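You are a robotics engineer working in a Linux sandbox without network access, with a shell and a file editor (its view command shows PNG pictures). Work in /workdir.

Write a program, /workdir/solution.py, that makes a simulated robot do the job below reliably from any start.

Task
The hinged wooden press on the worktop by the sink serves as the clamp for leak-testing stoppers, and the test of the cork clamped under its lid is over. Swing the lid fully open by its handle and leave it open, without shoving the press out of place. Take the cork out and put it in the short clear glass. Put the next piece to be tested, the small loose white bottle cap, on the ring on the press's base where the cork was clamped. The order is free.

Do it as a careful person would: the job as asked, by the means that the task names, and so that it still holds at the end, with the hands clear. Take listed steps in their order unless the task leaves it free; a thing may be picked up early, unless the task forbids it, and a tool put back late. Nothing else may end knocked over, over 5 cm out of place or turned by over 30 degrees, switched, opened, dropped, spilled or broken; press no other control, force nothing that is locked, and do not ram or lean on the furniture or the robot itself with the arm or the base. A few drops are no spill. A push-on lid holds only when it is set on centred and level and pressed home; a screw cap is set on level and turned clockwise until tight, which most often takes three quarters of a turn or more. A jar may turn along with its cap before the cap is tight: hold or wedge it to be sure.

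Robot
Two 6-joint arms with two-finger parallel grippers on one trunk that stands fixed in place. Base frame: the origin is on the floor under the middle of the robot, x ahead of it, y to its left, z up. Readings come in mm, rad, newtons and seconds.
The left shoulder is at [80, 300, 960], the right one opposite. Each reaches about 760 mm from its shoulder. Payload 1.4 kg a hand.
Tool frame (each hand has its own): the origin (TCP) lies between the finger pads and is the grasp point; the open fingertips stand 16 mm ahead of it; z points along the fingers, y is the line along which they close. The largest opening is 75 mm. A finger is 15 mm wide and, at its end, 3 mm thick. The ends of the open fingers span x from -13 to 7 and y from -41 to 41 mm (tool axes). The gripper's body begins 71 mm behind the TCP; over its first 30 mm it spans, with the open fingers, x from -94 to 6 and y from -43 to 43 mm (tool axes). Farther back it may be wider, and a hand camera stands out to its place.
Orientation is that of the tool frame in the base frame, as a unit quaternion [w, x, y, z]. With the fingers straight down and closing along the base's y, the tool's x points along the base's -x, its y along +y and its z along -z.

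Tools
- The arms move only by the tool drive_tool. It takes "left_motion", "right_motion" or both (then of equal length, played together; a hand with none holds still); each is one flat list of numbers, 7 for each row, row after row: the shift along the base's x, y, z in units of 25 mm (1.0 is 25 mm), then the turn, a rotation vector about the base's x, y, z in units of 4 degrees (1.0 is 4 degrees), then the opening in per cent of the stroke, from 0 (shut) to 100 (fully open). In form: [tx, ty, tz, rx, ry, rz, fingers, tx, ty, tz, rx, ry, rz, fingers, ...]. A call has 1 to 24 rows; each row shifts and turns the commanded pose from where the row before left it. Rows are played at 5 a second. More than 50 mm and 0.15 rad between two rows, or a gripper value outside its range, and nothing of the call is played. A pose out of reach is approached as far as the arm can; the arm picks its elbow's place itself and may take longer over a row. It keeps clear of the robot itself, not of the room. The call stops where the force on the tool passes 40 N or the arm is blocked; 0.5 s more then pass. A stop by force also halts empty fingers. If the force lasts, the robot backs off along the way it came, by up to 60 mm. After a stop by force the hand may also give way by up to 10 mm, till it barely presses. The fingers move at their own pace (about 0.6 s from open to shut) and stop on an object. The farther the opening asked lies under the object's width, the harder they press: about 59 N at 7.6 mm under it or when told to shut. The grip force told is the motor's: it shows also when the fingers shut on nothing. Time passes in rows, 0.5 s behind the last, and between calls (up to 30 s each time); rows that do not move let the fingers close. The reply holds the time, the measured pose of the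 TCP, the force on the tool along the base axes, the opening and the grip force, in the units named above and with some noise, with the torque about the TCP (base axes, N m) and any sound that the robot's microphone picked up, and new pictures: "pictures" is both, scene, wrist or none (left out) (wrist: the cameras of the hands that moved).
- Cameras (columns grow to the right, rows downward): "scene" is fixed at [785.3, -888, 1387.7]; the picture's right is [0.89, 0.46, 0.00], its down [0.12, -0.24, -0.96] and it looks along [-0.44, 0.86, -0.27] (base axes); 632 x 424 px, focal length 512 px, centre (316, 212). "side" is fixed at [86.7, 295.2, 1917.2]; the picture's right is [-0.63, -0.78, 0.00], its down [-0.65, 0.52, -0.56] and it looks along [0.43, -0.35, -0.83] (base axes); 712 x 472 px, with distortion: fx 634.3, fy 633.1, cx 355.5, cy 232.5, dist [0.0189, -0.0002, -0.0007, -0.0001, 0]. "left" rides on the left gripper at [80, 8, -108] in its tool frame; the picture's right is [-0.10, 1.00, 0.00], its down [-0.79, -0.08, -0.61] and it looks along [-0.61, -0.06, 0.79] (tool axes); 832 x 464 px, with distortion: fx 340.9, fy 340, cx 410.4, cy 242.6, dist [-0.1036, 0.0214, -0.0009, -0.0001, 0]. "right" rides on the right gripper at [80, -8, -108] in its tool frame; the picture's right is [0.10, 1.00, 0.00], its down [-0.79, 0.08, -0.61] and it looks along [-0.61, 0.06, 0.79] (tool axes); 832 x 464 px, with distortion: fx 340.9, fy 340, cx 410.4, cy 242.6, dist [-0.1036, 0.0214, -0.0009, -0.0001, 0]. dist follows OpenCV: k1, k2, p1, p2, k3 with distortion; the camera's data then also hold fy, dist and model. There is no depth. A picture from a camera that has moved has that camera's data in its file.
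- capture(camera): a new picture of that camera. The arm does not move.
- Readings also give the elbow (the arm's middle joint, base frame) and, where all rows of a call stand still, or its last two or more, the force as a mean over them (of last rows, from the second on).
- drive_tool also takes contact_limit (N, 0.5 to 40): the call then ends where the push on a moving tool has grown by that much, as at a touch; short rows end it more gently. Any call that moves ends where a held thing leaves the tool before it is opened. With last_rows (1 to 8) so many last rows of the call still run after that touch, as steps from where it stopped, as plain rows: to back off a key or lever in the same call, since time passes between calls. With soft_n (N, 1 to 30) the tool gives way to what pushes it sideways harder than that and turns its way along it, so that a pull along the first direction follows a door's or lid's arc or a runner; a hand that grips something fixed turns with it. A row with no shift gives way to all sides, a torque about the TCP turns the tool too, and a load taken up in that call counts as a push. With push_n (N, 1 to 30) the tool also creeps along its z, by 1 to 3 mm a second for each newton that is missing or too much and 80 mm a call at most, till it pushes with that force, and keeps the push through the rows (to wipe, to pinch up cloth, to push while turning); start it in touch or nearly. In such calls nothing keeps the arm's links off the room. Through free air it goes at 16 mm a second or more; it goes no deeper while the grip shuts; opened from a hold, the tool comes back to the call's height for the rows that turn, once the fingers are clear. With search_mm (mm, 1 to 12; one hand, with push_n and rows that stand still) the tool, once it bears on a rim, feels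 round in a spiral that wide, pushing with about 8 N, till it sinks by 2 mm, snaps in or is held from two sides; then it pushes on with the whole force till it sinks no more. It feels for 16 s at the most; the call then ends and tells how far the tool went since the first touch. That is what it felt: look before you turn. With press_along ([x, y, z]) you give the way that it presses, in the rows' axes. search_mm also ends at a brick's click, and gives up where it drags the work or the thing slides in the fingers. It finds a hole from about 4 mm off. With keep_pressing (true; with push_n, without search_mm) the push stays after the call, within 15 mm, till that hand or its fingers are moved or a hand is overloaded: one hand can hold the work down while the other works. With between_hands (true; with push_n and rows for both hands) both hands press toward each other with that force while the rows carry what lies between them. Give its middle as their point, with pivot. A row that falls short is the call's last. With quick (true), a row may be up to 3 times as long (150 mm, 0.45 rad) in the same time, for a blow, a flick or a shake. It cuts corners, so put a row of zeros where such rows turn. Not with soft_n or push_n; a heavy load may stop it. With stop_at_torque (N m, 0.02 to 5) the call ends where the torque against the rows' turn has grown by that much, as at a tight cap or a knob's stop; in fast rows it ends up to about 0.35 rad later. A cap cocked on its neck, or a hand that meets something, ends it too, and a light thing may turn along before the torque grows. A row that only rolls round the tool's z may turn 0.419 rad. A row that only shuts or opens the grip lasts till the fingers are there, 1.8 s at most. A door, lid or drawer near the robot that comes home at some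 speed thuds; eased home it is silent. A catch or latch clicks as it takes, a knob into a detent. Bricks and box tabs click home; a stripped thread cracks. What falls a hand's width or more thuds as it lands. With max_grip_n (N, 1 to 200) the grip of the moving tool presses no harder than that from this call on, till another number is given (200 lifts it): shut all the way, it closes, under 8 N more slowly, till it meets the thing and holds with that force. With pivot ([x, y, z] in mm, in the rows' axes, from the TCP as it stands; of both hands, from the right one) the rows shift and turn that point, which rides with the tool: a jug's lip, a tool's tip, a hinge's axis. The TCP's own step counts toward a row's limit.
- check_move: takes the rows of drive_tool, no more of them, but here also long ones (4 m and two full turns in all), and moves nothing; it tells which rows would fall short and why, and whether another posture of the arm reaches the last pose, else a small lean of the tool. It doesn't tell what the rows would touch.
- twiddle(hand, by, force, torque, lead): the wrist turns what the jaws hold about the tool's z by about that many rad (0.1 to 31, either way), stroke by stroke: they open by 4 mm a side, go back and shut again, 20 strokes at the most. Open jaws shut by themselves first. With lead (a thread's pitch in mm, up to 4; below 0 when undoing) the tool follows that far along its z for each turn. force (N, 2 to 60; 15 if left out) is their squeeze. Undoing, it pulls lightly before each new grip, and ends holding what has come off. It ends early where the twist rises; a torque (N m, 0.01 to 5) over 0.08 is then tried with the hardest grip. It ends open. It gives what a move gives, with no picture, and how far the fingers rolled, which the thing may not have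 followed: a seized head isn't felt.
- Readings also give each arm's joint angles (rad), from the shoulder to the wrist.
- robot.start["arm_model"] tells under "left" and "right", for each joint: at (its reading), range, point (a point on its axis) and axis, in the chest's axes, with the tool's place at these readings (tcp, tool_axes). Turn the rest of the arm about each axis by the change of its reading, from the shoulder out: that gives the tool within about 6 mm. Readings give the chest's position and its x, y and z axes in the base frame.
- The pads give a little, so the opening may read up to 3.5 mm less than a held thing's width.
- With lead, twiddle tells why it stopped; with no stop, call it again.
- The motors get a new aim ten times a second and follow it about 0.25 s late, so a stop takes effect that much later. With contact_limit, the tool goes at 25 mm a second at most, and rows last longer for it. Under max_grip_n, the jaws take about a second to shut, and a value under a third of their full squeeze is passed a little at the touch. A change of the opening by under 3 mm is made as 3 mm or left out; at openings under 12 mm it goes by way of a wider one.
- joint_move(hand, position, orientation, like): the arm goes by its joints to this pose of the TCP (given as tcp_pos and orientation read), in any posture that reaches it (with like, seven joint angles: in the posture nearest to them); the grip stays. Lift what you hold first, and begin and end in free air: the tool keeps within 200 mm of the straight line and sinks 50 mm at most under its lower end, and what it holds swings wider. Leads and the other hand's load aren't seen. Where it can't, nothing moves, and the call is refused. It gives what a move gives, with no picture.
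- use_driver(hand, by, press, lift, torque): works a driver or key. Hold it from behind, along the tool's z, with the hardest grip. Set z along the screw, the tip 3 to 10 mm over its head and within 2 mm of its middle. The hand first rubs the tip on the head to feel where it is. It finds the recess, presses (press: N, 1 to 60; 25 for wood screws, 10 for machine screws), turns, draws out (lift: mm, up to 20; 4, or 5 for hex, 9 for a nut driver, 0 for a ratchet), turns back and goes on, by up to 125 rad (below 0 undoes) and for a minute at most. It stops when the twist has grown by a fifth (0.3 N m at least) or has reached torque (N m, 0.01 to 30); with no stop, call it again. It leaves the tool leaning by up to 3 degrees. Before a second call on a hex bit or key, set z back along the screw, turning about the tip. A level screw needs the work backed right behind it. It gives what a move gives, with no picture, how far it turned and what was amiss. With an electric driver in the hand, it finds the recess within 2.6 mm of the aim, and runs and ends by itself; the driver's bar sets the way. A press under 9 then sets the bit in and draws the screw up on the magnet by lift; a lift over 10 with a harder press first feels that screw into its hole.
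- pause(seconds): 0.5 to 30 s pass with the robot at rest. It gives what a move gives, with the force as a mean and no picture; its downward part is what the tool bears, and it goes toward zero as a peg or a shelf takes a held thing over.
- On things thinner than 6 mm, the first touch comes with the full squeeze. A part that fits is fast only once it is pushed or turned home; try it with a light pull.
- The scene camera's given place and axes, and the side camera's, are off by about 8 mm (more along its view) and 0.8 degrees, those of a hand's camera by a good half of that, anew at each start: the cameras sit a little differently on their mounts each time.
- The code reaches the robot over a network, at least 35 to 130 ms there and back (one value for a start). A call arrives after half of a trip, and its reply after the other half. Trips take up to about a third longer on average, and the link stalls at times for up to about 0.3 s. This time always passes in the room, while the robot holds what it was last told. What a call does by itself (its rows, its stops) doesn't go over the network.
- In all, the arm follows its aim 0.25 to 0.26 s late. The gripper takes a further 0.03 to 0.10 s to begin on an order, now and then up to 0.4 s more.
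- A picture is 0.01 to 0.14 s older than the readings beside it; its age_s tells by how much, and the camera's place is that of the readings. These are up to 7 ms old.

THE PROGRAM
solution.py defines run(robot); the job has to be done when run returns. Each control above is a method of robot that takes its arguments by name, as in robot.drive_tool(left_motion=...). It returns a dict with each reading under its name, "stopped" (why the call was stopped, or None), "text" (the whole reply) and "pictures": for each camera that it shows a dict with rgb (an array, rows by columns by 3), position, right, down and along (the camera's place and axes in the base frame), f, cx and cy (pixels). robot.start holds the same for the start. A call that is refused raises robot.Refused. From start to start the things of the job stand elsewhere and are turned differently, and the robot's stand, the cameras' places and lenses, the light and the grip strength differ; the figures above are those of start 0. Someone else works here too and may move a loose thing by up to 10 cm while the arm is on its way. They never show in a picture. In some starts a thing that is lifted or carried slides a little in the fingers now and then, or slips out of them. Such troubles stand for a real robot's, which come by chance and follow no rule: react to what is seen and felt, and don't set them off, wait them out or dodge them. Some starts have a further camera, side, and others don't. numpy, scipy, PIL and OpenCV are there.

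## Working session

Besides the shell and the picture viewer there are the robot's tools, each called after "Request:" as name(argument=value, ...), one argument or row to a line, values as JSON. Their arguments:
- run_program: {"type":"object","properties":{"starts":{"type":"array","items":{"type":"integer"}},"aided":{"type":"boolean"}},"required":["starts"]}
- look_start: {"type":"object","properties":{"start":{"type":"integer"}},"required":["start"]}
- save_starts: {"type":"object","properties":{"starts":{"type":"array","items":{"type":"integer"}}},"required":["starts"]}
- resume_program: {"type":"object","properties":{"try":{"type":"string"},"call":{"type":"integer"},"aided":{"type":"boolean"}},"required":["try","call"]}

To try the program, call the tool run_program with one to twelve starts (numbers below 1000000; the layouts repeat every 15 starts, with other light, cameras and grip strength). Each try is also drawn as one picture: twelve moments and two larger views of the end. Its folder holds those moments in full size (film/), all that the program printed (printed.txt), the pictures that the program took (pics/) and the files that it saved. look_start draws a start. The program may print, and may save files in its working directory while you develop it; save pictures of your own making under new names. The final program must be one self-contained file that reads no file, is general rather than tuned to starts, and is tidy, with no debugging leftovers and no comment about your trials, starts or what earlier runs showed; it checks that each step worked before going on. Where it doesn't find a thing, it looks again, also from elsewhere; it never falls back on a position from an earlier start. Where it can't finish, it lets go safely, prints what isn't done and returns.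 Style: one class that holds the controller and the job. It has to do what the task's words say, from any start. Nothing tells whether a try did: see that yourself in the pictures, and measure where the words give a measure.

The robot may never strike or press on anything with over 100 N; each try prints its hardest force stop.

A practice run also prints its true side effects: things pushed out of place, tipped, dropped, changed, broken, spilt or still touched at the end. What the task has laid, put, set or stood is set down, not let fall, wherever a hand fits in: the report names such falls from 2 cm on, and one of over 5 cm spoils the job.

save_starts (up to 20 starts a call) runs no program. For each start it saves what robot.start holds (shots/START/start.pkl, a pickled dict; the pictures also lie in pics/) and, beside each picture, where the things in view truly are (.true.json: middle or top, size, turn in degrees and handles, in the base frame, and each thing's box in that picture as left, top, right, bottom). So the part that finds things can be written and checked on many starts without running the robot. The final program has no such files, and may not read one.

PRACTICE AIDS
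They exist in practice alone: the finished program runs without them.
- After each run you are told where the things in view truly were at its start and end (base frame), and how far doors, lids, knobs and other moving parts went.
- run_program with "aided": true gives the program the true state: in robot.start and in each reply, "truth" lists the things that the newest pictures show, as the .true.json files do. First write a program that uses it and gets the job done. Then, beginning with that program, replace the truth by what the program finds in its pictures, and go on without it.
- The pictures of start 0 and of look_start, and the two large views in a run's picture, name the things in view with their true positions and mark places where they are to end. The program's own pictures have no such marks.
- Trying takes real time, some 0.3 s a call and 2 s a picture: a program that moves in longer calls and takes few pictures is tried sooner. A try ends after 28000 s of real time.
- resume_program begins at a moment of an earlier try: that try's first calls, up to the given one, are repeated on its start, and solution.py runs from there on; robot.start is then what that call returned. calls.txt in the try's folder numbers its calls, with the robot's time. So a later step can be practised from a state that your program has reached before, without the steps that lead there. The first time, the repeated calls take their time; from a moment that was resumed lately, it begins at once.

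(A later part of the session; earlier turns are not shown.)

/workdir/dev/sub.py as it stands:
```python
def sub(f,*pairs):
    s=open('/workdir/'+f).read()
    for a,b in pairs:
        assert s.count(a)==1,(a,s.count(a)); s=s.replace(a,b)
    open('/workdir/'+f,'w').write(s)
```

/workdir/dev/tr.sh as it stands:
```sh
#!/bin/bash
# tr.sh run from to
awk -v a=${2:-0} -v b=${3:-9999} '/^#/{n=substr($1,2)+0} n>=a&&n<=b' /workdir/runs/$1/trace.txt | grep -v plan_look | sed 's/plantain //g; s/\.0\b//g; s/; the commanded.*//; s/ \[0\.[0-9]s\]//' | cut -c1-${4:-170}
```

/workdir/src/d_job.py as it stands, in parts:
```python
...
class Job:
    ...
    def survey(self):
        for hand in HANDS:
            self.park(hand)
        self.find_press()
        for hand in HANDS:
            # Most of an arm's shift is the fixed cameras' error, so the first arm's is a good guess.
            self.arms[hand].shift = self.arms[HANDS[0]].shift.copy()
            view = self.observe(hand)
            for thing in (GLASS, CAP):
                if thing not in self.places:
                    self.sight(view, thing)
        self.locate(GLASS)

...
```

View /workdir/dev/m1.png

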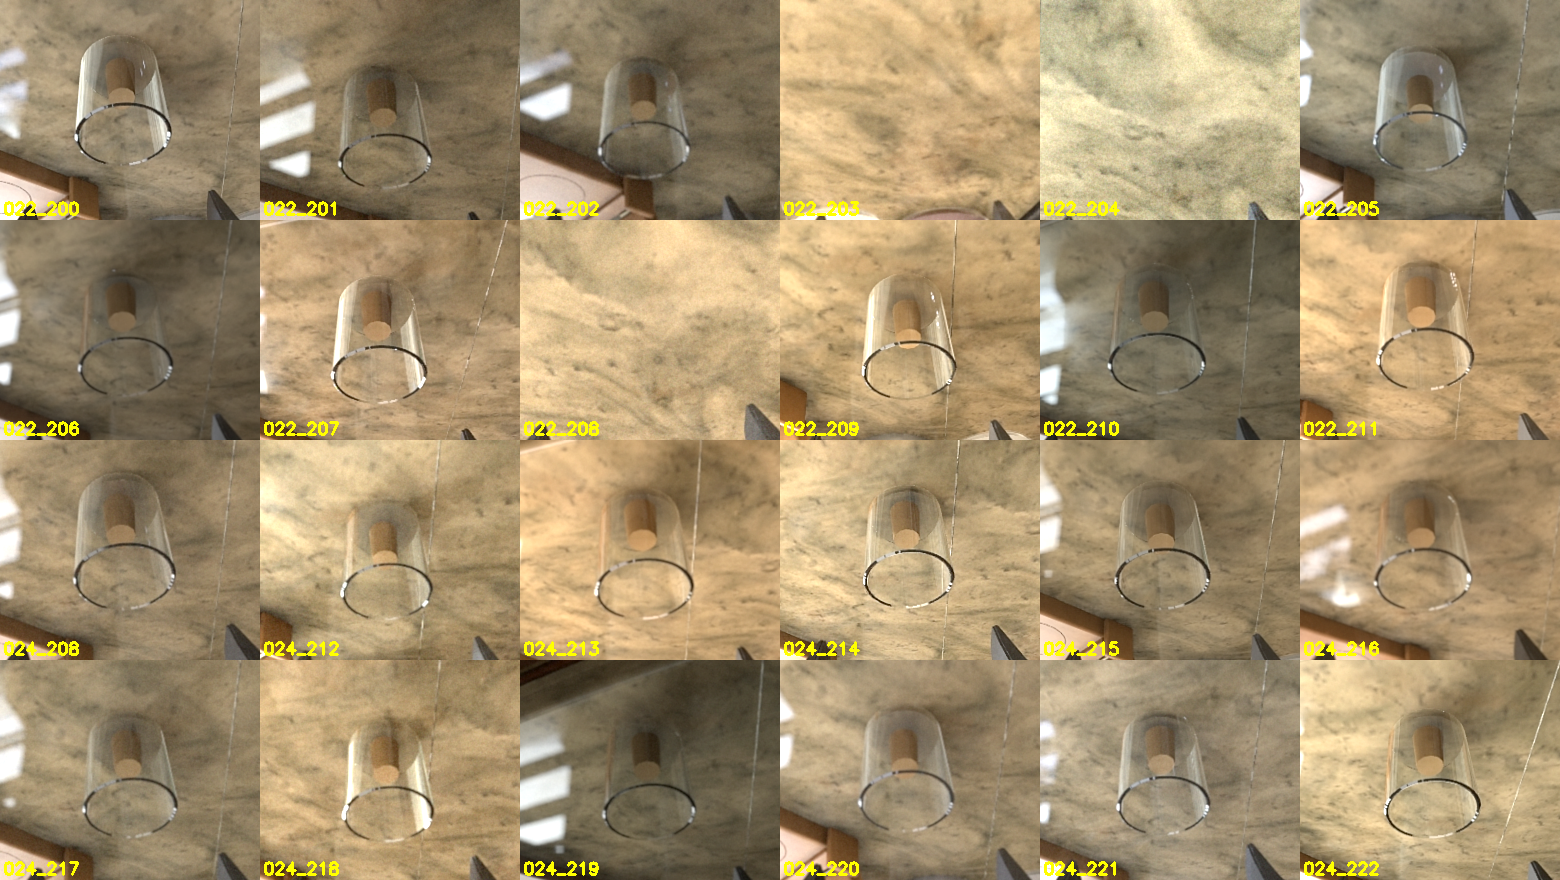

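```bash
cd /workdir/dev; for s in 214 219; do grep -B3 -A2 -E "err \[[^]]* -1[0-9]\.[0-9]?\]" ../runs/024_start$s/trace.txt | cut -c1-170; echo; done; ./tr.sh 024_start220 5 9 130; ./tr.sh 024_start219 14 26 150
```

```text
#17 t38.6 left rows 16 pos [597.8, 0.6, 1160.8] F [-2.9, 0.9, -1.1] open 20.6 7.1  
#18 t42.6 left rows 16 pos [742.9, 85.6, 1177.1] F [-13.8, 3.9, -4.2] open 33.6 8.0  
#19 t44.5 left rows 1 pos [743.0, 86.4, 1178.1] F [1.2, 0.5, 0.3] open 69.9 0.7  ['row 1 (row 1: the arm is stretched; short by 0.0 mm and 0.07 rad)']
#20 t47.8 left rows 12 pos [694.0, 110.7, 1148.3] F [3.6, -1.8, 1.4] open 69.9 0.0   err [  2.8  -0.1 -14.2]
    plan_look left cost 0.77 goal [ 496.7   62.1 1068.1] lean 45 head -29 [0.0s]
    plan_look right cost 1.07 goal [ 497.4  -54.2 1068.1] lean 45 head 29 [0.0s]

#17 t40.4 left rows 16 pos [590.4, -1.9, 1165.7] F [-5.5, 2.2, -0.7] open 20.1 8.1  
#18 t44.2 left rows 16 pos [737.4, 84.6, 1183.0] F [-14.1, 3.9, -4.2] open 33.0 7.9  
#19 t46.0 left rows 1 pos [737.8, 85.6, 1184.4] F [2.8, -1.6, 0.3] open 70.5 0.4  ["row 1 (row 1: the arm can't take that pose from this posture; short by 0.0 mm and 0.08
#20 t49.0 left rows 12 pos [687.7, 106.7, 1152.3] F [6.9, -2.4, -0.3] open 70.2 0.0   err [  3.3  -2.8 -15.4]
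    plan_look left cost 0.77 goal [ 483.4   69.9 1068.3] lean 45 head -29 [0.0s]
    plan_look right cost 1.07 goal [ 485.5  -48.7 1068.3] lean 45 head 31 [0.0s]
--
#37 t79.1 left rows 1 pos [594.9, 10.8, 986.5] F [11.7, -6.3, 2.3] open 60.0 0.0   err [1.5 0.3 2.7]
#38 t82.8 left rows 1 pos [594.0, 10.2, 987.3] F [-3.0, 1.8, 0.2] open 20.7 16.5  
#39 t83.6 left rows 1 pos [594.1, 10.4, 987.8] F [10.8, -5.1, 3.0] open 20.7 16.6  
#40 t86.5 left rows 7 pos [544.3, 36.3, 1020.5] F [-6.0, 4.3, -4.8] open 20.7 16.3   err [ -3.2   0.9 -12.9]
    plan_into_glass left cost 3.40 goal [356.2 223.5 976.4] lean 25 head -15 [1.0s]
#41 t91.5 left rows 16 pos [365.3, 216.1, 1047.3] F [3.2, -1.0, 1.9] open 20.7 16.2  

#5 capture left 
    sight_press press #5 score 0.66 seen 0.89 at [683.1  54.1 918.7] up 1 yaw -150.5 lid 14.5 offs [ 0.5 -0.4  0.3 -1.2 -0.9  0. ]
    scan False glass #5 score 0.50 seen 1.00 at [542.7 586.2 957.4] up 1 yaw -140.7 [0.5, 0.49, 0.47, 0.46]
    sight glass none
    scan False cap none []
    sight cap none
#6 capture right 
    sight_press press #6 score 0.69 seen 0.65 at [674.9  60.1 918.2] up 1 yaw -150.6 lid 14.5 offs [-0.5 -0.1 -0.2 -0.1  0.6  0.1]
    scan False glass #6 score 0.52 seen 1.00 at [ 655.5 -200.1  957.9] up 1 yaw -170.8 [0.52, 0.45]
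    sight glass none
    scan False cap #6 score 0.80 seen 1.00 at [ 520.8 -244.4  927.3] up 1 yaw -174.6 [0.8]
    sight cap #6 score 0.80 seen 1.00 at [ 520.8 -244.4  927.3] up 1 yaw -174.6
#7 t17.5 left rows 5 pos [377, 253, 1078.1] F [-4.4, -0.3, -4.7] open 75 0.2  
#8 capture left 
    sight_press press #8 score 0.73 seen 0.67 at [677.3  58.6 921.4] up 1 yaw -150.6 lid 14.5 offs [ 0.3 -0.1  0.3 -1.8 -1.2 -0.2]
    scan False glass #8 score 0.72 seen 1.00 at [521.5 218.4 957.6] up 1 yaw 167.1 [0.72, 0.45]
    plan_swing left cost 1.03 goal [-68.8   2.4 251.9] lean 104 head 126
    plan_swing right cost inf goal [-63.4  -3.  236.4] lean 85 head -89
#9 t23.2 left rows 13 pos [467.4, 140.3, 1032.5] F [-2.6, 1.4, -1.8] open 46.1 0.1  
#14 t33.7 left rows 3 pos [493, -60, 1030.5] F [-3.6, 3.9, -0.2] open 45.9 0   err [-0.7  0.1 -1.9] err [-0.7  0.1 -1.9]
#15 t35.8 left rows 1 pos [494, -60.7, 1032.6] F [-1.6, 1.4, 0.2] open 25.5 3.8  
#16 t36.6 left rows 1 pos [494.2, -60.5, 1032.6] F [-2.1, 1.5, 0.6] open 25.5 3.4  
#17 t40.4 left rows 16 pos [590.4, -1.9, 1165.7] F [-5.5, 2.2, -0.7] open 20.1 8.1  
#18 t44.2 left rows 16 pos [737.4, 84.6, 1183] F [-14.1, 3.9, -4.2] open 33 7.9  
#19 t46 left rows 1 pos [737.8, 85.6, 1184.4] F [2.8, -1.6, 0.3] open 70.5 0.4  ["row 1 (row 1: the arm can't take that pose from this posture; short 
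#20 t49 left rows 12 pos [687.7, 106.7, 1152.3] F [6.9, -2.4, -0.3] open 70.2 0   err [  3.3  -2.8 -15.4]
#21 t53.1 left rows 16 pos [491.3, 63.8, 1073.9] F [4, -2.3, 0.9] open 75 0  
#22 capture left 
    sight_press press #22 score 0.76 seen 0.75 at [672.9  59.9 918.9] up 1 yaw -150 lid 112 offs [-0.1  1.2 -0.9  0.2  1.4  4.3] [1.5s]
#23 t58.2 left rows 11 pos [278.3, 240.1, 1101.8] F [-0.1, -1.2, 1.6] open 75 0.1  
#24 capture left 
    sight_press press #24 score 0.70 seen 0.72 at [671.1  60.6 919.3] up 1 yaw -150 lid 112 offs [-0.   1.3 -1.   0.4  1.4  4.3]
    sight glass #24 score 0.75 seen 1.00 at [353.3 224.2 957.9] up 1 yaw 163.5
    plan_into_glass left cost 3.91 goal [353.3 224.2 978.4] lean 21 head -15 [1.0s]
    plan_pick left cost 0.33 goal [580.1  17.2 978.7] lean 48 head -29
    plan_into_glass right cost 6.02 goal [356.2 229.5 990.4] lean 53 head 61 [1.6s]
    plan_pick right cost 0.04 goal [580.1   7.  978.4] lean 50 head 31
#25 t66.8 left rows 15 pos [552.3, 37.2, 1034.7] F [1.5, -0.4, 2.4] open 60 0  
#26 capture left 
    sight_press press #26 score 0.61 seen 0.69 at [664.   54.8 917.6] up 1 yaw -149.9 lid 112 offs [ 0.   1.  -0.8  0.6  1.4  4.3] [1.0s]
    sight cork #26 score 0.93 seen 1.00 at [592.6  11.2 960.2] up 1 yaw -0.1
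```

```bash
cd /workdir; python3 - <<'E'
import sys; sys.path.insert(0,'dev')
from sub import sub
sub('src/d_job.py',
("# Most of an arm's shift is the fixed cameras' error, so the first arm's is a good guess.",
 "# An arm's shift is mostly the fixed cameras' error, so the first arm's suits both."))
E
dev/build.sh; (cd dev; python3 lint.py); md5sum solution.py; cp -r src dev/src_v6; cp solution.py dev/solution_v6.py; grep -n "#" solution.py | grep -v "# ----" | cut -c1-150
```

```text
unused globals ['run']
unused methods []
unknown self attrs set()
unused methods ['__init__']
unknown self attrs set()
long []
488dcc147fc495afe6e0be7c51e02de0  solution.py
23:# The press's frame lies on the worktop under the middle of the hinge, x towards the handle.
24:# The lid's frame lies in the hinge. A box is (low corner, high corner, radius of its edges).
35:# A match's score is the share of an outline that meets edges in the picture.
38:# Round things have their frame in the middle, z along the axis.
45:# The two edges of a finger that its camera sees: tool x, y outward from the pad, tool z.
52:JOINT_PLAY = np.array([0.17, 0.65, 0.5, 0.45, 0.3, 0.25])  # what friction holds each back by
53:HANDLE_GRIP, CARRY_GRIP = 4, 20  # newtons
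56:# What an outline looks like: any step, wood against something else, a thin line, a dark inside.
285:        unsure=np.array([5, 0.6, 0.6, 0.6]),  # the camera's height and its aim
555:    low[2] = rest[2] - np.degrees(np.arccos(upper @ fore)) + 14  # a bent elbow
561:        shift=np.zeros(3))  # makes both arms agree on where the press stands
603:    # Near full stretch small moves take large turns, so the elbow's slack counts for less.
671:        self.working = None  # the hand that is not parked
673:        self.places, self.hints = {}, {}  # things' poses, and where lost things were last
674:        self.dead_ends = []  # places where a thing was not to be had
834:        dip = roll * share - 12 * (1 - share)  # at first the wrist is held above the glass's height
858:        # A lying thing is taken along or across its axis; the fingers set a small skew right.
917:            # Fit in the camera's own axes, as its place is least sure along its view.
1135:            self.grip(hand, 70, max_grip_n=200)  # the far finger eases the lid onto its stop
1163:            frame[1, 3] = 0  # the fingers centre it
1203:            self.grip(hand, width)  # fingers that bear on the wall would lift the glass
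1232:            # An arm's shift is mostly the fixed cameras' error, so the first arm's suits both.
```

Request:
run_program(
  starts=[223,224,225,226,227,228,229,230,231,232,233,234],
)

```text
start 223: the program ran to its end; ended at 129 s after 73 calls; force stops 0; side effects: none; picture: runs/025_start223/film.png
truly, at the start (base frame, mm): plantain press lid middle [591.0, 6.0, 994.0], turned to 14.5 degrees (shut 0.0, open 112.0); bottle cork middle [597.0, 10.0, 963.0], turned -90.0 degrees; rum glass middle [386.0, 262.0, 958.0], turned 63.0 degrees; lid middle [520.0, -250.0, 928.0], turned -90.0 degrees; ring on the plantain press top [597.0, 10.0, 948.0], turned 120.0 degrees; cutlery cupboard left drawer middle [519.0, 230.0, 765.0], slid to 0.0 (shut 0.0, open 420.0); plantain press middle [562.0, -11.0, 948.0], turned -60.0 degrees
truly, at the end (base frame, mm): plantain press lid middle [720.0, 81.0, 1050.0], turned to 112.0 degrees (shut 0.0, open 112.0); rum glass middle [386.0, 262.0, 958.0], turned 63.0 degrees; lid middle [597.0, 10.0, 956.0], turned -66.0 degrees; ring on the plantain press top [597.0, 10.0, 948.0], turned 120.0 degrees; plantain press middle [562.0, -10.0, 948.0], turned -60.0 degrees; cutlery cupboard left drawer middle [519.0, 230.0, 765.0], slid to 0.0 (shut 0.0, open 420.0); cutlery cupboard right drawer middle [519.0, -214.0, 765.0], slid to 0.0 (shut 0.0, open 420.0)
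truly, parts that move: plantain press lid turns from 0 (shut) to 112 (open) degrees: 14.5 at the start, 14.5 to 112 on the way, 112 at the end; cutlery cupboard left drawer slides from 0 (shut) to 420 (open) mm: 0 at the start, 0 to 0 on the way, 0 at the end; cutlery cupboard right drawer slides from 0 (shut) to 420 (open) mm: 0 at the start, 0 to 0 on the way, 0 at the end; spray bottle trigger turns from 0 (shut) to 20 (open) degrees: -0 at the start, -0 to -0 on the way, -0 at the end
Done.

start 224: the program ran to its end; ended at 129 s after 76 calls; force stops 0; side effects: none; picture: runs/025_start224/film.png
truly, at the start (base frame, mm): plantain press lid middle [591.0, 6.0, 994.0], turned to 14.5 degrees (shut 0.0, open 112.0); bottle cork middle [597.0, 10.0, 963.0], turned -90.0 degrees; rum glass middle [561.0, 257.0, 958.0], turned 0.0 degrees; lid middle [520.0, -250.0, 928.0], turned -90.0 degrees; ring on the plantain press top [597.0, 10.0, 948.0], turned 120.0 degrees; cutlery cupboard left drawer middle [519.0, 230.0, 765.0], slid to 0.0 (shut 0.0, open 420.0); plantain press middle [562.0, -11.0, 948.0], turned -60.0 degrees
truly, at the end (base frame, mm): plantain press lid middle [720.0, 81.0, 1050.0], turned to 112.0 degrees (shut 0.0, open 112.0); bottle cork middle [564.0, 257.0, 944.0], turned -66.0 degrees; rum glass middle [561.0, 257.0, 958.0], turned 0.0 degrees; lid middle [596.0, 10.0, 956.0], turned -66.0 degrees; ring on the plantain press top [597.0, 10.0, 948.0], turned 120.0 degrees; plantain press middle [562.0, -10.0, 948.0], turned -60.0 degrees; cutlery cupboard left drawer middle [519.0, 230.0, 765.0], slid to 0.0 (shut 0.0, open 420.0); cutlery cupboard right drawer middle [519.0, -214.0, 765.0],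 slid to 0.0 (shut 0.0, open 420.0)
truly, parts that move: plantain press lid turns from 0 (shut) to 112 (open) degrees: 14.5 at the start, 14.5 to 112 on the way, 112 at the end; cutlery cupboard left drawer slides from 0 (shut) to 420 (open) mm: 0 at the start, 0 to 0 on the way, 0 at the end; cutlery cupboard right drawer slides from 0 (shut) to 420 (open) mm: 0 at the start, 0 to 0 on the way, 0 at the end; spray bottle trigger turns from 0 (shut) to 20 (open) degrees: -0 at the start, -0 to -0 on the way, -0 at the end
Done.

start 225: the program ran to its end; ended at 130 s after 74 calls; force stops 0; side effects: none; picture: runs/025_start225/film.png
truly, at the start (base frame, mm): plantain press lid middle [591.0, 6.0, 994.0], turned to 14.5 degrees (shut 0.0, open 112.0); bottle cork middle [597.0, 10.0, 963.0], turned -90.0 degrees; rum glass middle [385.0, 236.0, 958.0], turned -137.0 degrees; lid middle [520.0, -250.0, 928.0], turned -90.0 degrees; ring on the plantain press top [597.0, 10.0, 948.0], turned 120.0 degrees; cutlery cupboard left drawer middle [519.0, 230.0, 765.0], slid to 0.0 (shut 0.0, open 420.0); plantain press middle [562.0, -11.0, 948.0], turned -60.0 degrees
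truly, at the end (base frame, mm): plantain press lid middle [720.0, 81.0, 1050.0], turned to 112.0 degrees (shut 0.0, open 112.0); rum glass middle [385.0, 236.0, 958.0], turned -137.0 degrees; lid middle [596.0, 8.0, 956.0], turned -68.0 degrees; ring on the plantain press top [597.0, 10.0, 948.0], turned 120.0 degrees; plantain press middle [562.0, -11.0, 948.0], turned -60.0 degrees; cutlery cupboard left drawer middle [519.0, 230.0, 765.0], slid to 0.0 (shut 0.0, open 420.0); cutlery cupboard right drawer middle [519.0, -214.0, 765.0], slid to 0.0 (shut 0.0, open 420.0)
truly, parts that move: plantain press lid turns from 0 (shut) to 112 (open) degrees: 14.5 at the start, 14.5 to 112 on the way, 112 at the end; cutlery cupboard left drawer slides from 0 (shut) to 420 (open) mm: 0 at the start, 0 to 0 on the way, 0 at the end; cutlery cupboard right drawer slides from 0 (shut) to 420 (open) mm: 0 at the start, 0 to 0 on the way, 0 at the end; spray bottle trigger turns from 0 (shut) to 20 (open) degrees: -0 at the start, -0 to -0 on the way, -0 at the end
Done.

start 226: the program ran to its end; ended at 129 s after 74 calls; force stops 0; side effects: none; picture: runs/025_start226/film.png
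truly, at the start (base frame, mm): plantain press lid middle [591.0, 6.0, 994.0], turned to 14.5 degrees (shut 0.0, open 112.0); bottle cork middle [597.0, 10.0, 963.0], turned -90.0 degrees; rum glass middle [495.0, 265.0, 958.0], turned -39.0 degrees; lid middle [520.0, -250.0, 928.0], turned -90.0 degrees; ring on the plantain press top [597.0, 10.0, 948.0], turned 120.0 degrees; cutlery cupboard left drawer middle [519.0, 230.0, 765.0], slid to 0.0 (shut 0.0, open 420.0); plantain press middle [562.0, -11.0, 948.0], turned -60.0 degrees
truly, at the end (base frame, mm): plantain press lid middle [720.0, 81.0, 1050.0], turned to 112.0 degrees (shut 0.0, open 112.0); rum glass middle [495.0, 265.0, 958.0], turned -39.0 degrees; lid middle [597.0, 8.0, 956.0], turned -66.0 degrees; ring on the plantain press top [597.0, 10.0, 948.0], turned 120.0 degrees; plantain press middle [562.0, -10.0, 948.0], turned -60.0 degrees; cutlery cupboard left drawer middle [519.0, 230.0, 765.0], slid to 0.0 (shut 0.0, open 420.0); cutlery cupboard right drawer middle [519.0, -214.0, 765.0], slid to 0.0 (shut 0.0, open 420.0)
truly, parts that move: plantain press lid turns from 0 (shut) to 112 (open) degrees: 14.5 at the start, 14.5 to 112 on the way, 112 at the end; cutlery cupboard left drawer slides from 0 (shut) to 420 (open) mm: 0 at the start, 0 to 0 on the way, 0 at the end; cutlery cupboard right drawer slides from 0 (shut) to 420 (open) mm: 0 at the start, 0 to 0 on the way, 0 at the end; spray bottle trigger turns from 0 (shut) to 20 (open) degrees: -0 at the start, -0 to -0 on the way, -0 at the end
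Done.

start 227: the program ran to its end; ended at 133 s after 77 calls; force stops 0; side effects: none; picture: runs/025_start227/film.png
truly, at the start (base frame, mm): plantain press lid middle [591.0, 6.0, 994.0], turned to 14.5 degrees (shut 0.0, open 112.0); bottle cork middle [597.0, 10.0, 963.0], turned -90.0 degrees; rum glass middle [531.0, 257.0, 958.0], turned -16.0 degrees; lid middle [520.0, -250.0, 928.0], turned -90.0 degrees; ring on the plantain press top [597.0, 10.0, 948.0], turned 120.0 degrees; cutlery cupboard left drawer middle [519.0, 230.0, 765.0], slid to 0.0 (shut 0.0, open 420.0); plantain press middle [562.0, -11.0, 948.0], turned -60.0 degrees
truly, at the end (base frame, mm): plantain press lid middle [720.0, 81.0, 1050.0], turned to 112.0 degrees (shut 0.0, open 112.0); rum glass middle [531.0, 257.0, 958.0], turned -16.0 degrees; lid middle [595.0, 9.0, 956.0], turned -67.0 degrees; ring on the plantain press top [597.0, 10.0, 948.0], turned 120.0 degrees; plantain press middle [562.0, -11.0, 948.0], turned -60.0 degrees; cutlery cupboard right drawer middle [519.0, -214.0, 765.0], slid to 0.0 (shut 0.0, open 420.0); cutlery cupboard left drawer middle [519.0, 230.0, 765.0], slid to 0.0 (shut 0.0, open 420.0)
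truly, parts that move: plantain press lid turns from 0 (shut) to 112 (open) degrees: 14.5 at the start, 14.5 to 112 on the way, 112 at the end; cutlery cupboard left drawer slides from 0 (shut) to 420 (open) mm: 0 at the start, 0 to 0 on the way, 0 at the end; cutlery cupboard right drawer slides from 0 (shut) to 420 (open) mm: 0 at the start, 0 to 0 on the way, 0 at the end; spray bottle trigger turns from 0 (shut) to 20 (open) degrees: -0 at the start, -0 to -0 on the way, -0 at the end
Done.

start 228: the program ran to its end; ended at 130 s after 78 calls; force stops 0; side effects: none; picture: runs/025_start228/film.png
truly, at the start (base frame, mm): plantain press lid middle [591.0, 6.0, 994.0], turned to 14.5 degrees (shut 0.0, open 112.0); bottle cork middle [597.0, 10.0, 963.0], turned -90.0 degrees; rum glass middle [379.0, 270.0, 958.0], turned -54.0 degrees; lid middle [520.0, -250.0, 928.0], turned -90.0 degrees; ring on the plantain press top [597.0, 10.0, 948.0], turned 120.0 degrees; cutlery cupboard left drawer middle [519.0, 230.0, 765.0], slid to 0.0 (shut 0.0, open 420.0); plantain press middle [562.0, -11.0, 948.0], turned -60.0 degrees
truly, at the end (base frame, mm): plantain press lid middle [720.0, 81.0, 1050.0], turned to 112.0 degrees (shut 0.0, open 112.0); rum glass middle [379.0, 270.0, 958.0], turned -54.0 degrees; lid middle [598.0, 11.0, 956.0], turned -68.0 degrees; ring on the plantain press top [597.0, 10.0, 948.0], turned 120.0 degrees; plantain press middle [562.0, -11.0, 948.0], turned -60.0 degrees; cutlery cupboard left drawer middle [519.0, 230.0, 765.0], slid to 0.0 (shut 0.0, open 420.0); cutlery cupboard right drawer middle [519.0, -214.0, 765.0], slid to 0.0 (shut 0.0, open 420.0)
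truly, parts that move: plantain press lid turns from 0 (shut) to 112 (open) degrees: 14.5 at the start, 14.5 to 112 on the way, 112 at the end; cutlery cupboard left drawer slides from 0 (shut) to 420 (open) mm: 0 at the start, 0 to 0 on the way, 0 at the end; cutlery cupboard right drawer slides from 0 (shut) to 420 (open) mm: 0 at the start, 0 to 0 on the way, 0 at the end; spray bottle trigger turns from 0 (shut) to 20 (open) degrees: -0 at the start, -0 to -0 on the way, -0 at the end
Done.

start 229: the program ran to its end; ended at 146 s after 83 calls; force stops 0; side effects: none; picture: runs/025_start229/film.png
truly, at the start (base frame, mm): plantain press lid middle [591.0, 6.0, 994.0], turned to 14.5 degrees (shut 0.0, open 112.0); bottle cork middle [597.0, 10.0, 963.0], turned -90.0 degrees; rum glass middle [427.0, 268.0, 958.0], turned -54.0 degrees; lid middle [520.0, -250.0, 928.0], turned -90.0 degrees; ring on the plantain press top [597.0, 10.0, 948.0], turned 120.0 degrees; cutlery cupboard left drawer middle [519.0, 230.0, 765.0], slid to 0.0 (shut 0.0, open 420.0); plantain press middle [562.0, -11.0, 948.0], turned -60.0 degrees
truly, at the end (base frame, mm): plantain press lid middle [720.0, 81.0, 1050.0], turned to 112.0 degrees (shut 0.0, open 112.0); bottle cork middle [419.0, 270.0, 944.0], turned -60.0 degrees; rum glass middle [427.0, 268.0, 958.0], turned -54.0 degrees; lid middle [599.0, 10.0, 956.0], turned -69.0 degrees; ring on the plantain press top [597.0, 10.0, 948.0], turned 120.0 degrees; plantain press middle [562.0, -10.0, 948.0], turned -60.0 degrees; cutlery cupboard left drawer middle [519.0, 230.0, 765.0], slid to 0.0 (shut 0.0, open 420.0)
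truly, parts that move: plantain press lid turns from 0 (shut) to 112 (open) degrees: 14.5 at the start, 14.5 to 112 on the way, 112 at the end; cutlery cupboard left drawer slides from 0 (shut) to 420 (open) mm: 0 at the start, 0 to 0 on the way, 0 at the end; cutlery cupboard right drawer slides from 0 (shut) to 420 (open) mm: 0 at the start, 0 to 0 on the way, 0 at the end; spray bottle trigger turns from 0 (shut) to 20 (open) degrees: -0 at the start, -0 to -0 on the way, -0 at the end
Setback: the cork stands elsewhere
Done.

start 230: the program ran to its end; ended at 140 s after 82 calls; force stops 0; side effects: none; picture: runs/025_start230/film.png
truly, at the start (base frame, mm): plantain press lid middle [591.0, 6.0, 994.0], turned to 14.5 degrees (shut 0.0, open 112.0); bottle cork middle [597.0, 10.0, 963.0], turned -90.0 degrees; rum glass middle [491.0, 206.0, 958.0], turned -81.0 degrees; lid middle [520.0, -250.0, 928.0], turned -90.0 degrees; ring on the plantain press top [597.0, 10.0, 948.0], turned 120.0 degrees; cutlery cupboard left drawer middle [519.0, 230.0, 765.0], slid to 0.0 (shut 0.0, open 420.0); plantain press middle [562.0, -11.0, 948.0], turned -60.0 degrees
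truly, at the end (base frame, mm): plantain press lid middle [720.0, 81.0, 1050.0], turned to 112.0 degrees (shut 0.0, open 112.0); bottle cork middle [487.0, 206.0, 944.0], turned -75.0 degrees; rum glass middle [491.0, 206.0, 958.0], turned -81.0 degrees; lid middle [598.0, 11.0, 956.0], turned -68.0 degrees; ring on the plantain press top [597.0, 10.0, 948.0], turned 120.0 degrees; plantain press middle [562.0, -10.0, 948.0], turned -60.0 degrees; cutlery cupboard left drawer middle [519.0, 230.0, 765.0], slid to 0.0 (shut 0.0, open 420.0)
truly, parts that move: plantain press lid turns from 0 (shut) to 112 (open) degrees: 14.5 at the start, 14.5 to 112 on the way, 112 at the end; cutlery cupboard left drawer slides from 0 (shut) to 420 (open) mm: 0 at the start, 0 to 0 on the way, 0 at the end; cutlery cupboard right drawer slides from 0 (shut) to 420 (open) mm: 0 at the start, 0 to 0 on the way, 0 at the end; spray bottle trigger turns from 0 (shut) to 20 (open) degrees: -0 at the start, -0 to -0 on the way, -0 at the end
Done.

start 231: the program ran to its end; ended at 125 s after 72 calls; force stops 0; side effects: none; picture: runs/025_start231/film.png
truly, at the start (base frame, mm): plantain press lid middle [591.0, 6.0, 994.0], turned to 14.5 degrees (shut 0.0, open 112.0); bottle cork middle [597.0, 10.0, 963.0], turned -90.0 degrees; rum glass middle [423.0, 195.0, 958.0], turned 72.0 degrees; lid middle [520.0, -250.0, 928.0], turned -90.0 degrees; ring on the plantain press top [597.0, 10.0, 948.0], turned 120.0 degrees; cutlery cupboard left drawer middle [519.0, 230.0, 765.0], slid to 0.0 (shut 0.0, open 420.0); plantain press middle [562.0, -11.0, 948.0], turned -60.0 degrees
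truly, at the end (base frame, mm): plantain press lid middle [720.0, 81.0, 1050.0], turned to 112.0 degrees (shut 0.0, open 112.0); rum glass middle [423.0, 195.0, 958.0], turned 72.0 degrees; lid middle [597.0, 9.0, 956.0], turned -67.0 degrees; ring on the plantain press top [597.0, 10.0, 948.0], turned 120.0 degrees; cutlery cupboard left drawer middle [519.0, 230.0, 765.0], slid to 0.0 (shut 0.0, open 420.0); plantain press middle [562.0, -10.0, 948.0], turned -60.0 degrees; cutlery cupboard right drawer middle [519.0, -214.0, 765.0], slid to 0.0 (shut 0.0, open 420.0)
truly, parts that move: plantain press lid turns from 0 (shut) to 112 (open) degrees: 14.5 at the start, 14.5 to 112 on the way, 112 at the end; cutlery cupboard left drawer slides from 0 (shut) to 420 (open) mm: 0 at the start, 0 to 0 on the way, 0 at the end; cutlery cupboard right drawer slides from 0 (shut) to 420 (open) mm: 0 at the start, 0 to 0 on the way, 0 at the end; spray bottle trigger turns from 0 (shut) to 20 (open) degrees: -0 at the start, -0 to -0 on the way, -0 at the end
Done.

start 232: the program ran to its end; ended at 127 s after 74 calls; force stops 0; side effects: none; picture: runs/025_start232/film.png
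truly, at the start (base frame, mm): plantain press lid middle [591.0, 6.0, 994.0], turned to 14.5 degrees (shut 0.0, open 112.0); bottle cork middle [597.0, 10.0, 963.0], turned -90.0 degrees; rum glass middle [492.0, 214.0, 958.0], turned 38.0 degrees; lid middle [520.0, -250.0, 928.0], turned -90.0 degrees; ring on the plantain press top [597.0, 10.0, 948.0], turned 120.0 degrees; cutlery cupboard left drawer middle [519.0, 230.0, 765.0], slid to 0.0 (shut 0.0, open 420.0); plantain press middle [562.0, -11.0, 948.0], turned -60.0 degrees
truly, at the end (base frame, mm): plantain press lid middle [720.0, 81.0, 1050.0], turned to 112.0 degrees (shut 0.0, open 112.0); rum glass middle [495.0, 214.0, 958.0], turned 38.0 degrees; lid middle [599.0, 10.0, 956.0], turned -72.0 degrees; ring on the plantain press top [597.0, 10.0, 948.0], turned 120.0 degrees; plantain press middle [562.0, -11.0, 948.0], turned -60.0 degrees; cutlery cupboard left drawer middle [519.0, 230.0, 765.0], slid to 0.0 (shut 0.0, open 420.0)
truly, parts that move: plantain press lid turns from 0 (shut) to 112 (open) degrees: 14.5 at the start, 14.5 to 112 on the way, 112 at the end; cutlery cupboard left drawer slides from 0 (shut) to 420 (open) mm: 0 at the start, 0 to 0 on the way, 0 at the end; cutlery cupboard right drawer slides from 0 (shut) to 420 (open) mm: 0 at the start, 0 to 0 on the way, 0 at the end; spray bottle trigger turns from 0 (shut) to 20 (open) degrees: -0 at the start, -0 to -0 on the way, -0 at the end
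Done.

start 233: the program ran to its end; ended at 130 s after 73 calls; force stops 0; side effects: none; picture: runs/025_start233/film.png
truly, at the start (base frame, mm): plantain press lid middle [591.0, 6.0, 994.0], turned to 14.5 degrees (shut 0.0, open 112.0); bottle cork middle [597.0, 10.0, 963.0], turned -90.0 degrees; rum glass middle [441.0, 268.0, 958.0], turned -97.0 degrees; lid middle [520.0, -250.0, 928.0], turned -90.0 degrees; ring on the plantain press top [597.0, 10.0, 948.0], turned 120.0 degrees; cutlery cupboard left drawer middle [519.0, 230.0, 765.0], slid to 0.0 (shut 0.0, open 420.0); plantain press middle [562.0, -11.0, 948.0], turned -60.0 degrees
truly, at the end (base frame, mm): plantain press lid middle [720.0, 81.0, 1050.0], turned to 112.0 degrees (shut 0.0, open 112.0); rum glass middle [441.0, 268.0, 958.0], turned -97.0 degrees; lid middle [596.0, 9.0, 956.0], turned -66.0 degrees; ring on the plantain press top [597.0, 10.0, 948.0], turned 120.0 degrees; plantain press middle [562.0, -10.0, 948.0], turned -60.0 degrees; cutlery cupboard left drawer middle [519.0, 230.0, 765.0], slid to 0.0 (shut 0.0, open 420.0)
truly, parts that move: plantain press lid turns from 0 (shut) to 112 (open) degrees: 14.5 at the start, 14.5 to 112 on the way, 112 at the end; cutlery cupboard left drawer slides from 0 (shut) to 420 (open) mm: 0 at the start, 0 to 0 on the way, 0 at the end; cutlery cupboard right drawer slides from 0 (shut) to 420 (open) mm: 0 at the start, 0 to 0 on the way, 0 at the end; spray bottle trigger turns from 0 (shut) to 20 (open) degrees: -0 at the start, -0 to -0 on the way, -0 at the end
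Done.

start 234: the program ran to its end; ended at 127 s after 73 calls; force stops 0; side effects: none; picture: runs/025_start234/film.png
truly, at the start (base frame, mm): plantain press lid middle [591.0, 6.0, 994.0], turned to 14.5 degrees (shut 0.0, open 112.0); bottle cork middle [597.0, 10.0, 963.0], turned -90.0 degrees; rum glass middle [364.0, 222.0, 958.0], turned 20.0 degrees; lid middle [520.0, -250.0, 928.0], turned -90.0 degrees; ring on the plantain press top [597.0, 10.0, 948.0], turned 120.0 degrees; cutlery cupboard left drawer middle [519.0, 230.0, 765.0], slid to 0.0 (shut 0.0, open 420.0); plantain press middle [562.0, -11.0, 948.0], turned -60.0 degrees
truly, at the end (base frame, mm): plantain press lid middle [720.0, 81.0, 1050.0], turned to 112.0 degrees (shut 0.0, open 112.0); rum glass middle [364.0, 222.0, 958.0], turned 19.0 degrees; lid middle [597.0, 12.0, 956.0], turned -66.0 degrees; ring on the plantain press top [597.0, 10.0, 948.0], turned 120.0 degrees; plantain press middle [562.0, -10.0, 948.0], turned -60.0 degrees; cutlery cupboard left drawer middle [519.0, 230.0, 765.0], slid to 0.0 (shut 0.0, open 420.0); cutlery cupboard right drawer middle [519.0, -214.0, 765.0], slid to 0.0 (shut 0.0, open 420.0)
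truly, parts that move: plantain press lid turns from 0 (shut) to 112 (open) degrees: 14.5 at the start, 14.5 to 112 on the way, 112 at the end; cutlery cupboard left drawer slides from 0 (shut) to 420 (open) mm: 0 at the start, 0 to 0 on the way, 0 at the end; cutlery cupboard right drawer slides from 0 (shut) to 420 (open) mm: 0 at the start, 0 to 0 on the way, 0 at the end; spray bottle trigger turns from 0 (shut) to 20 (open) degrees: -0 at the start, -0 to -0 on the way, -0 at the end
Done.
```

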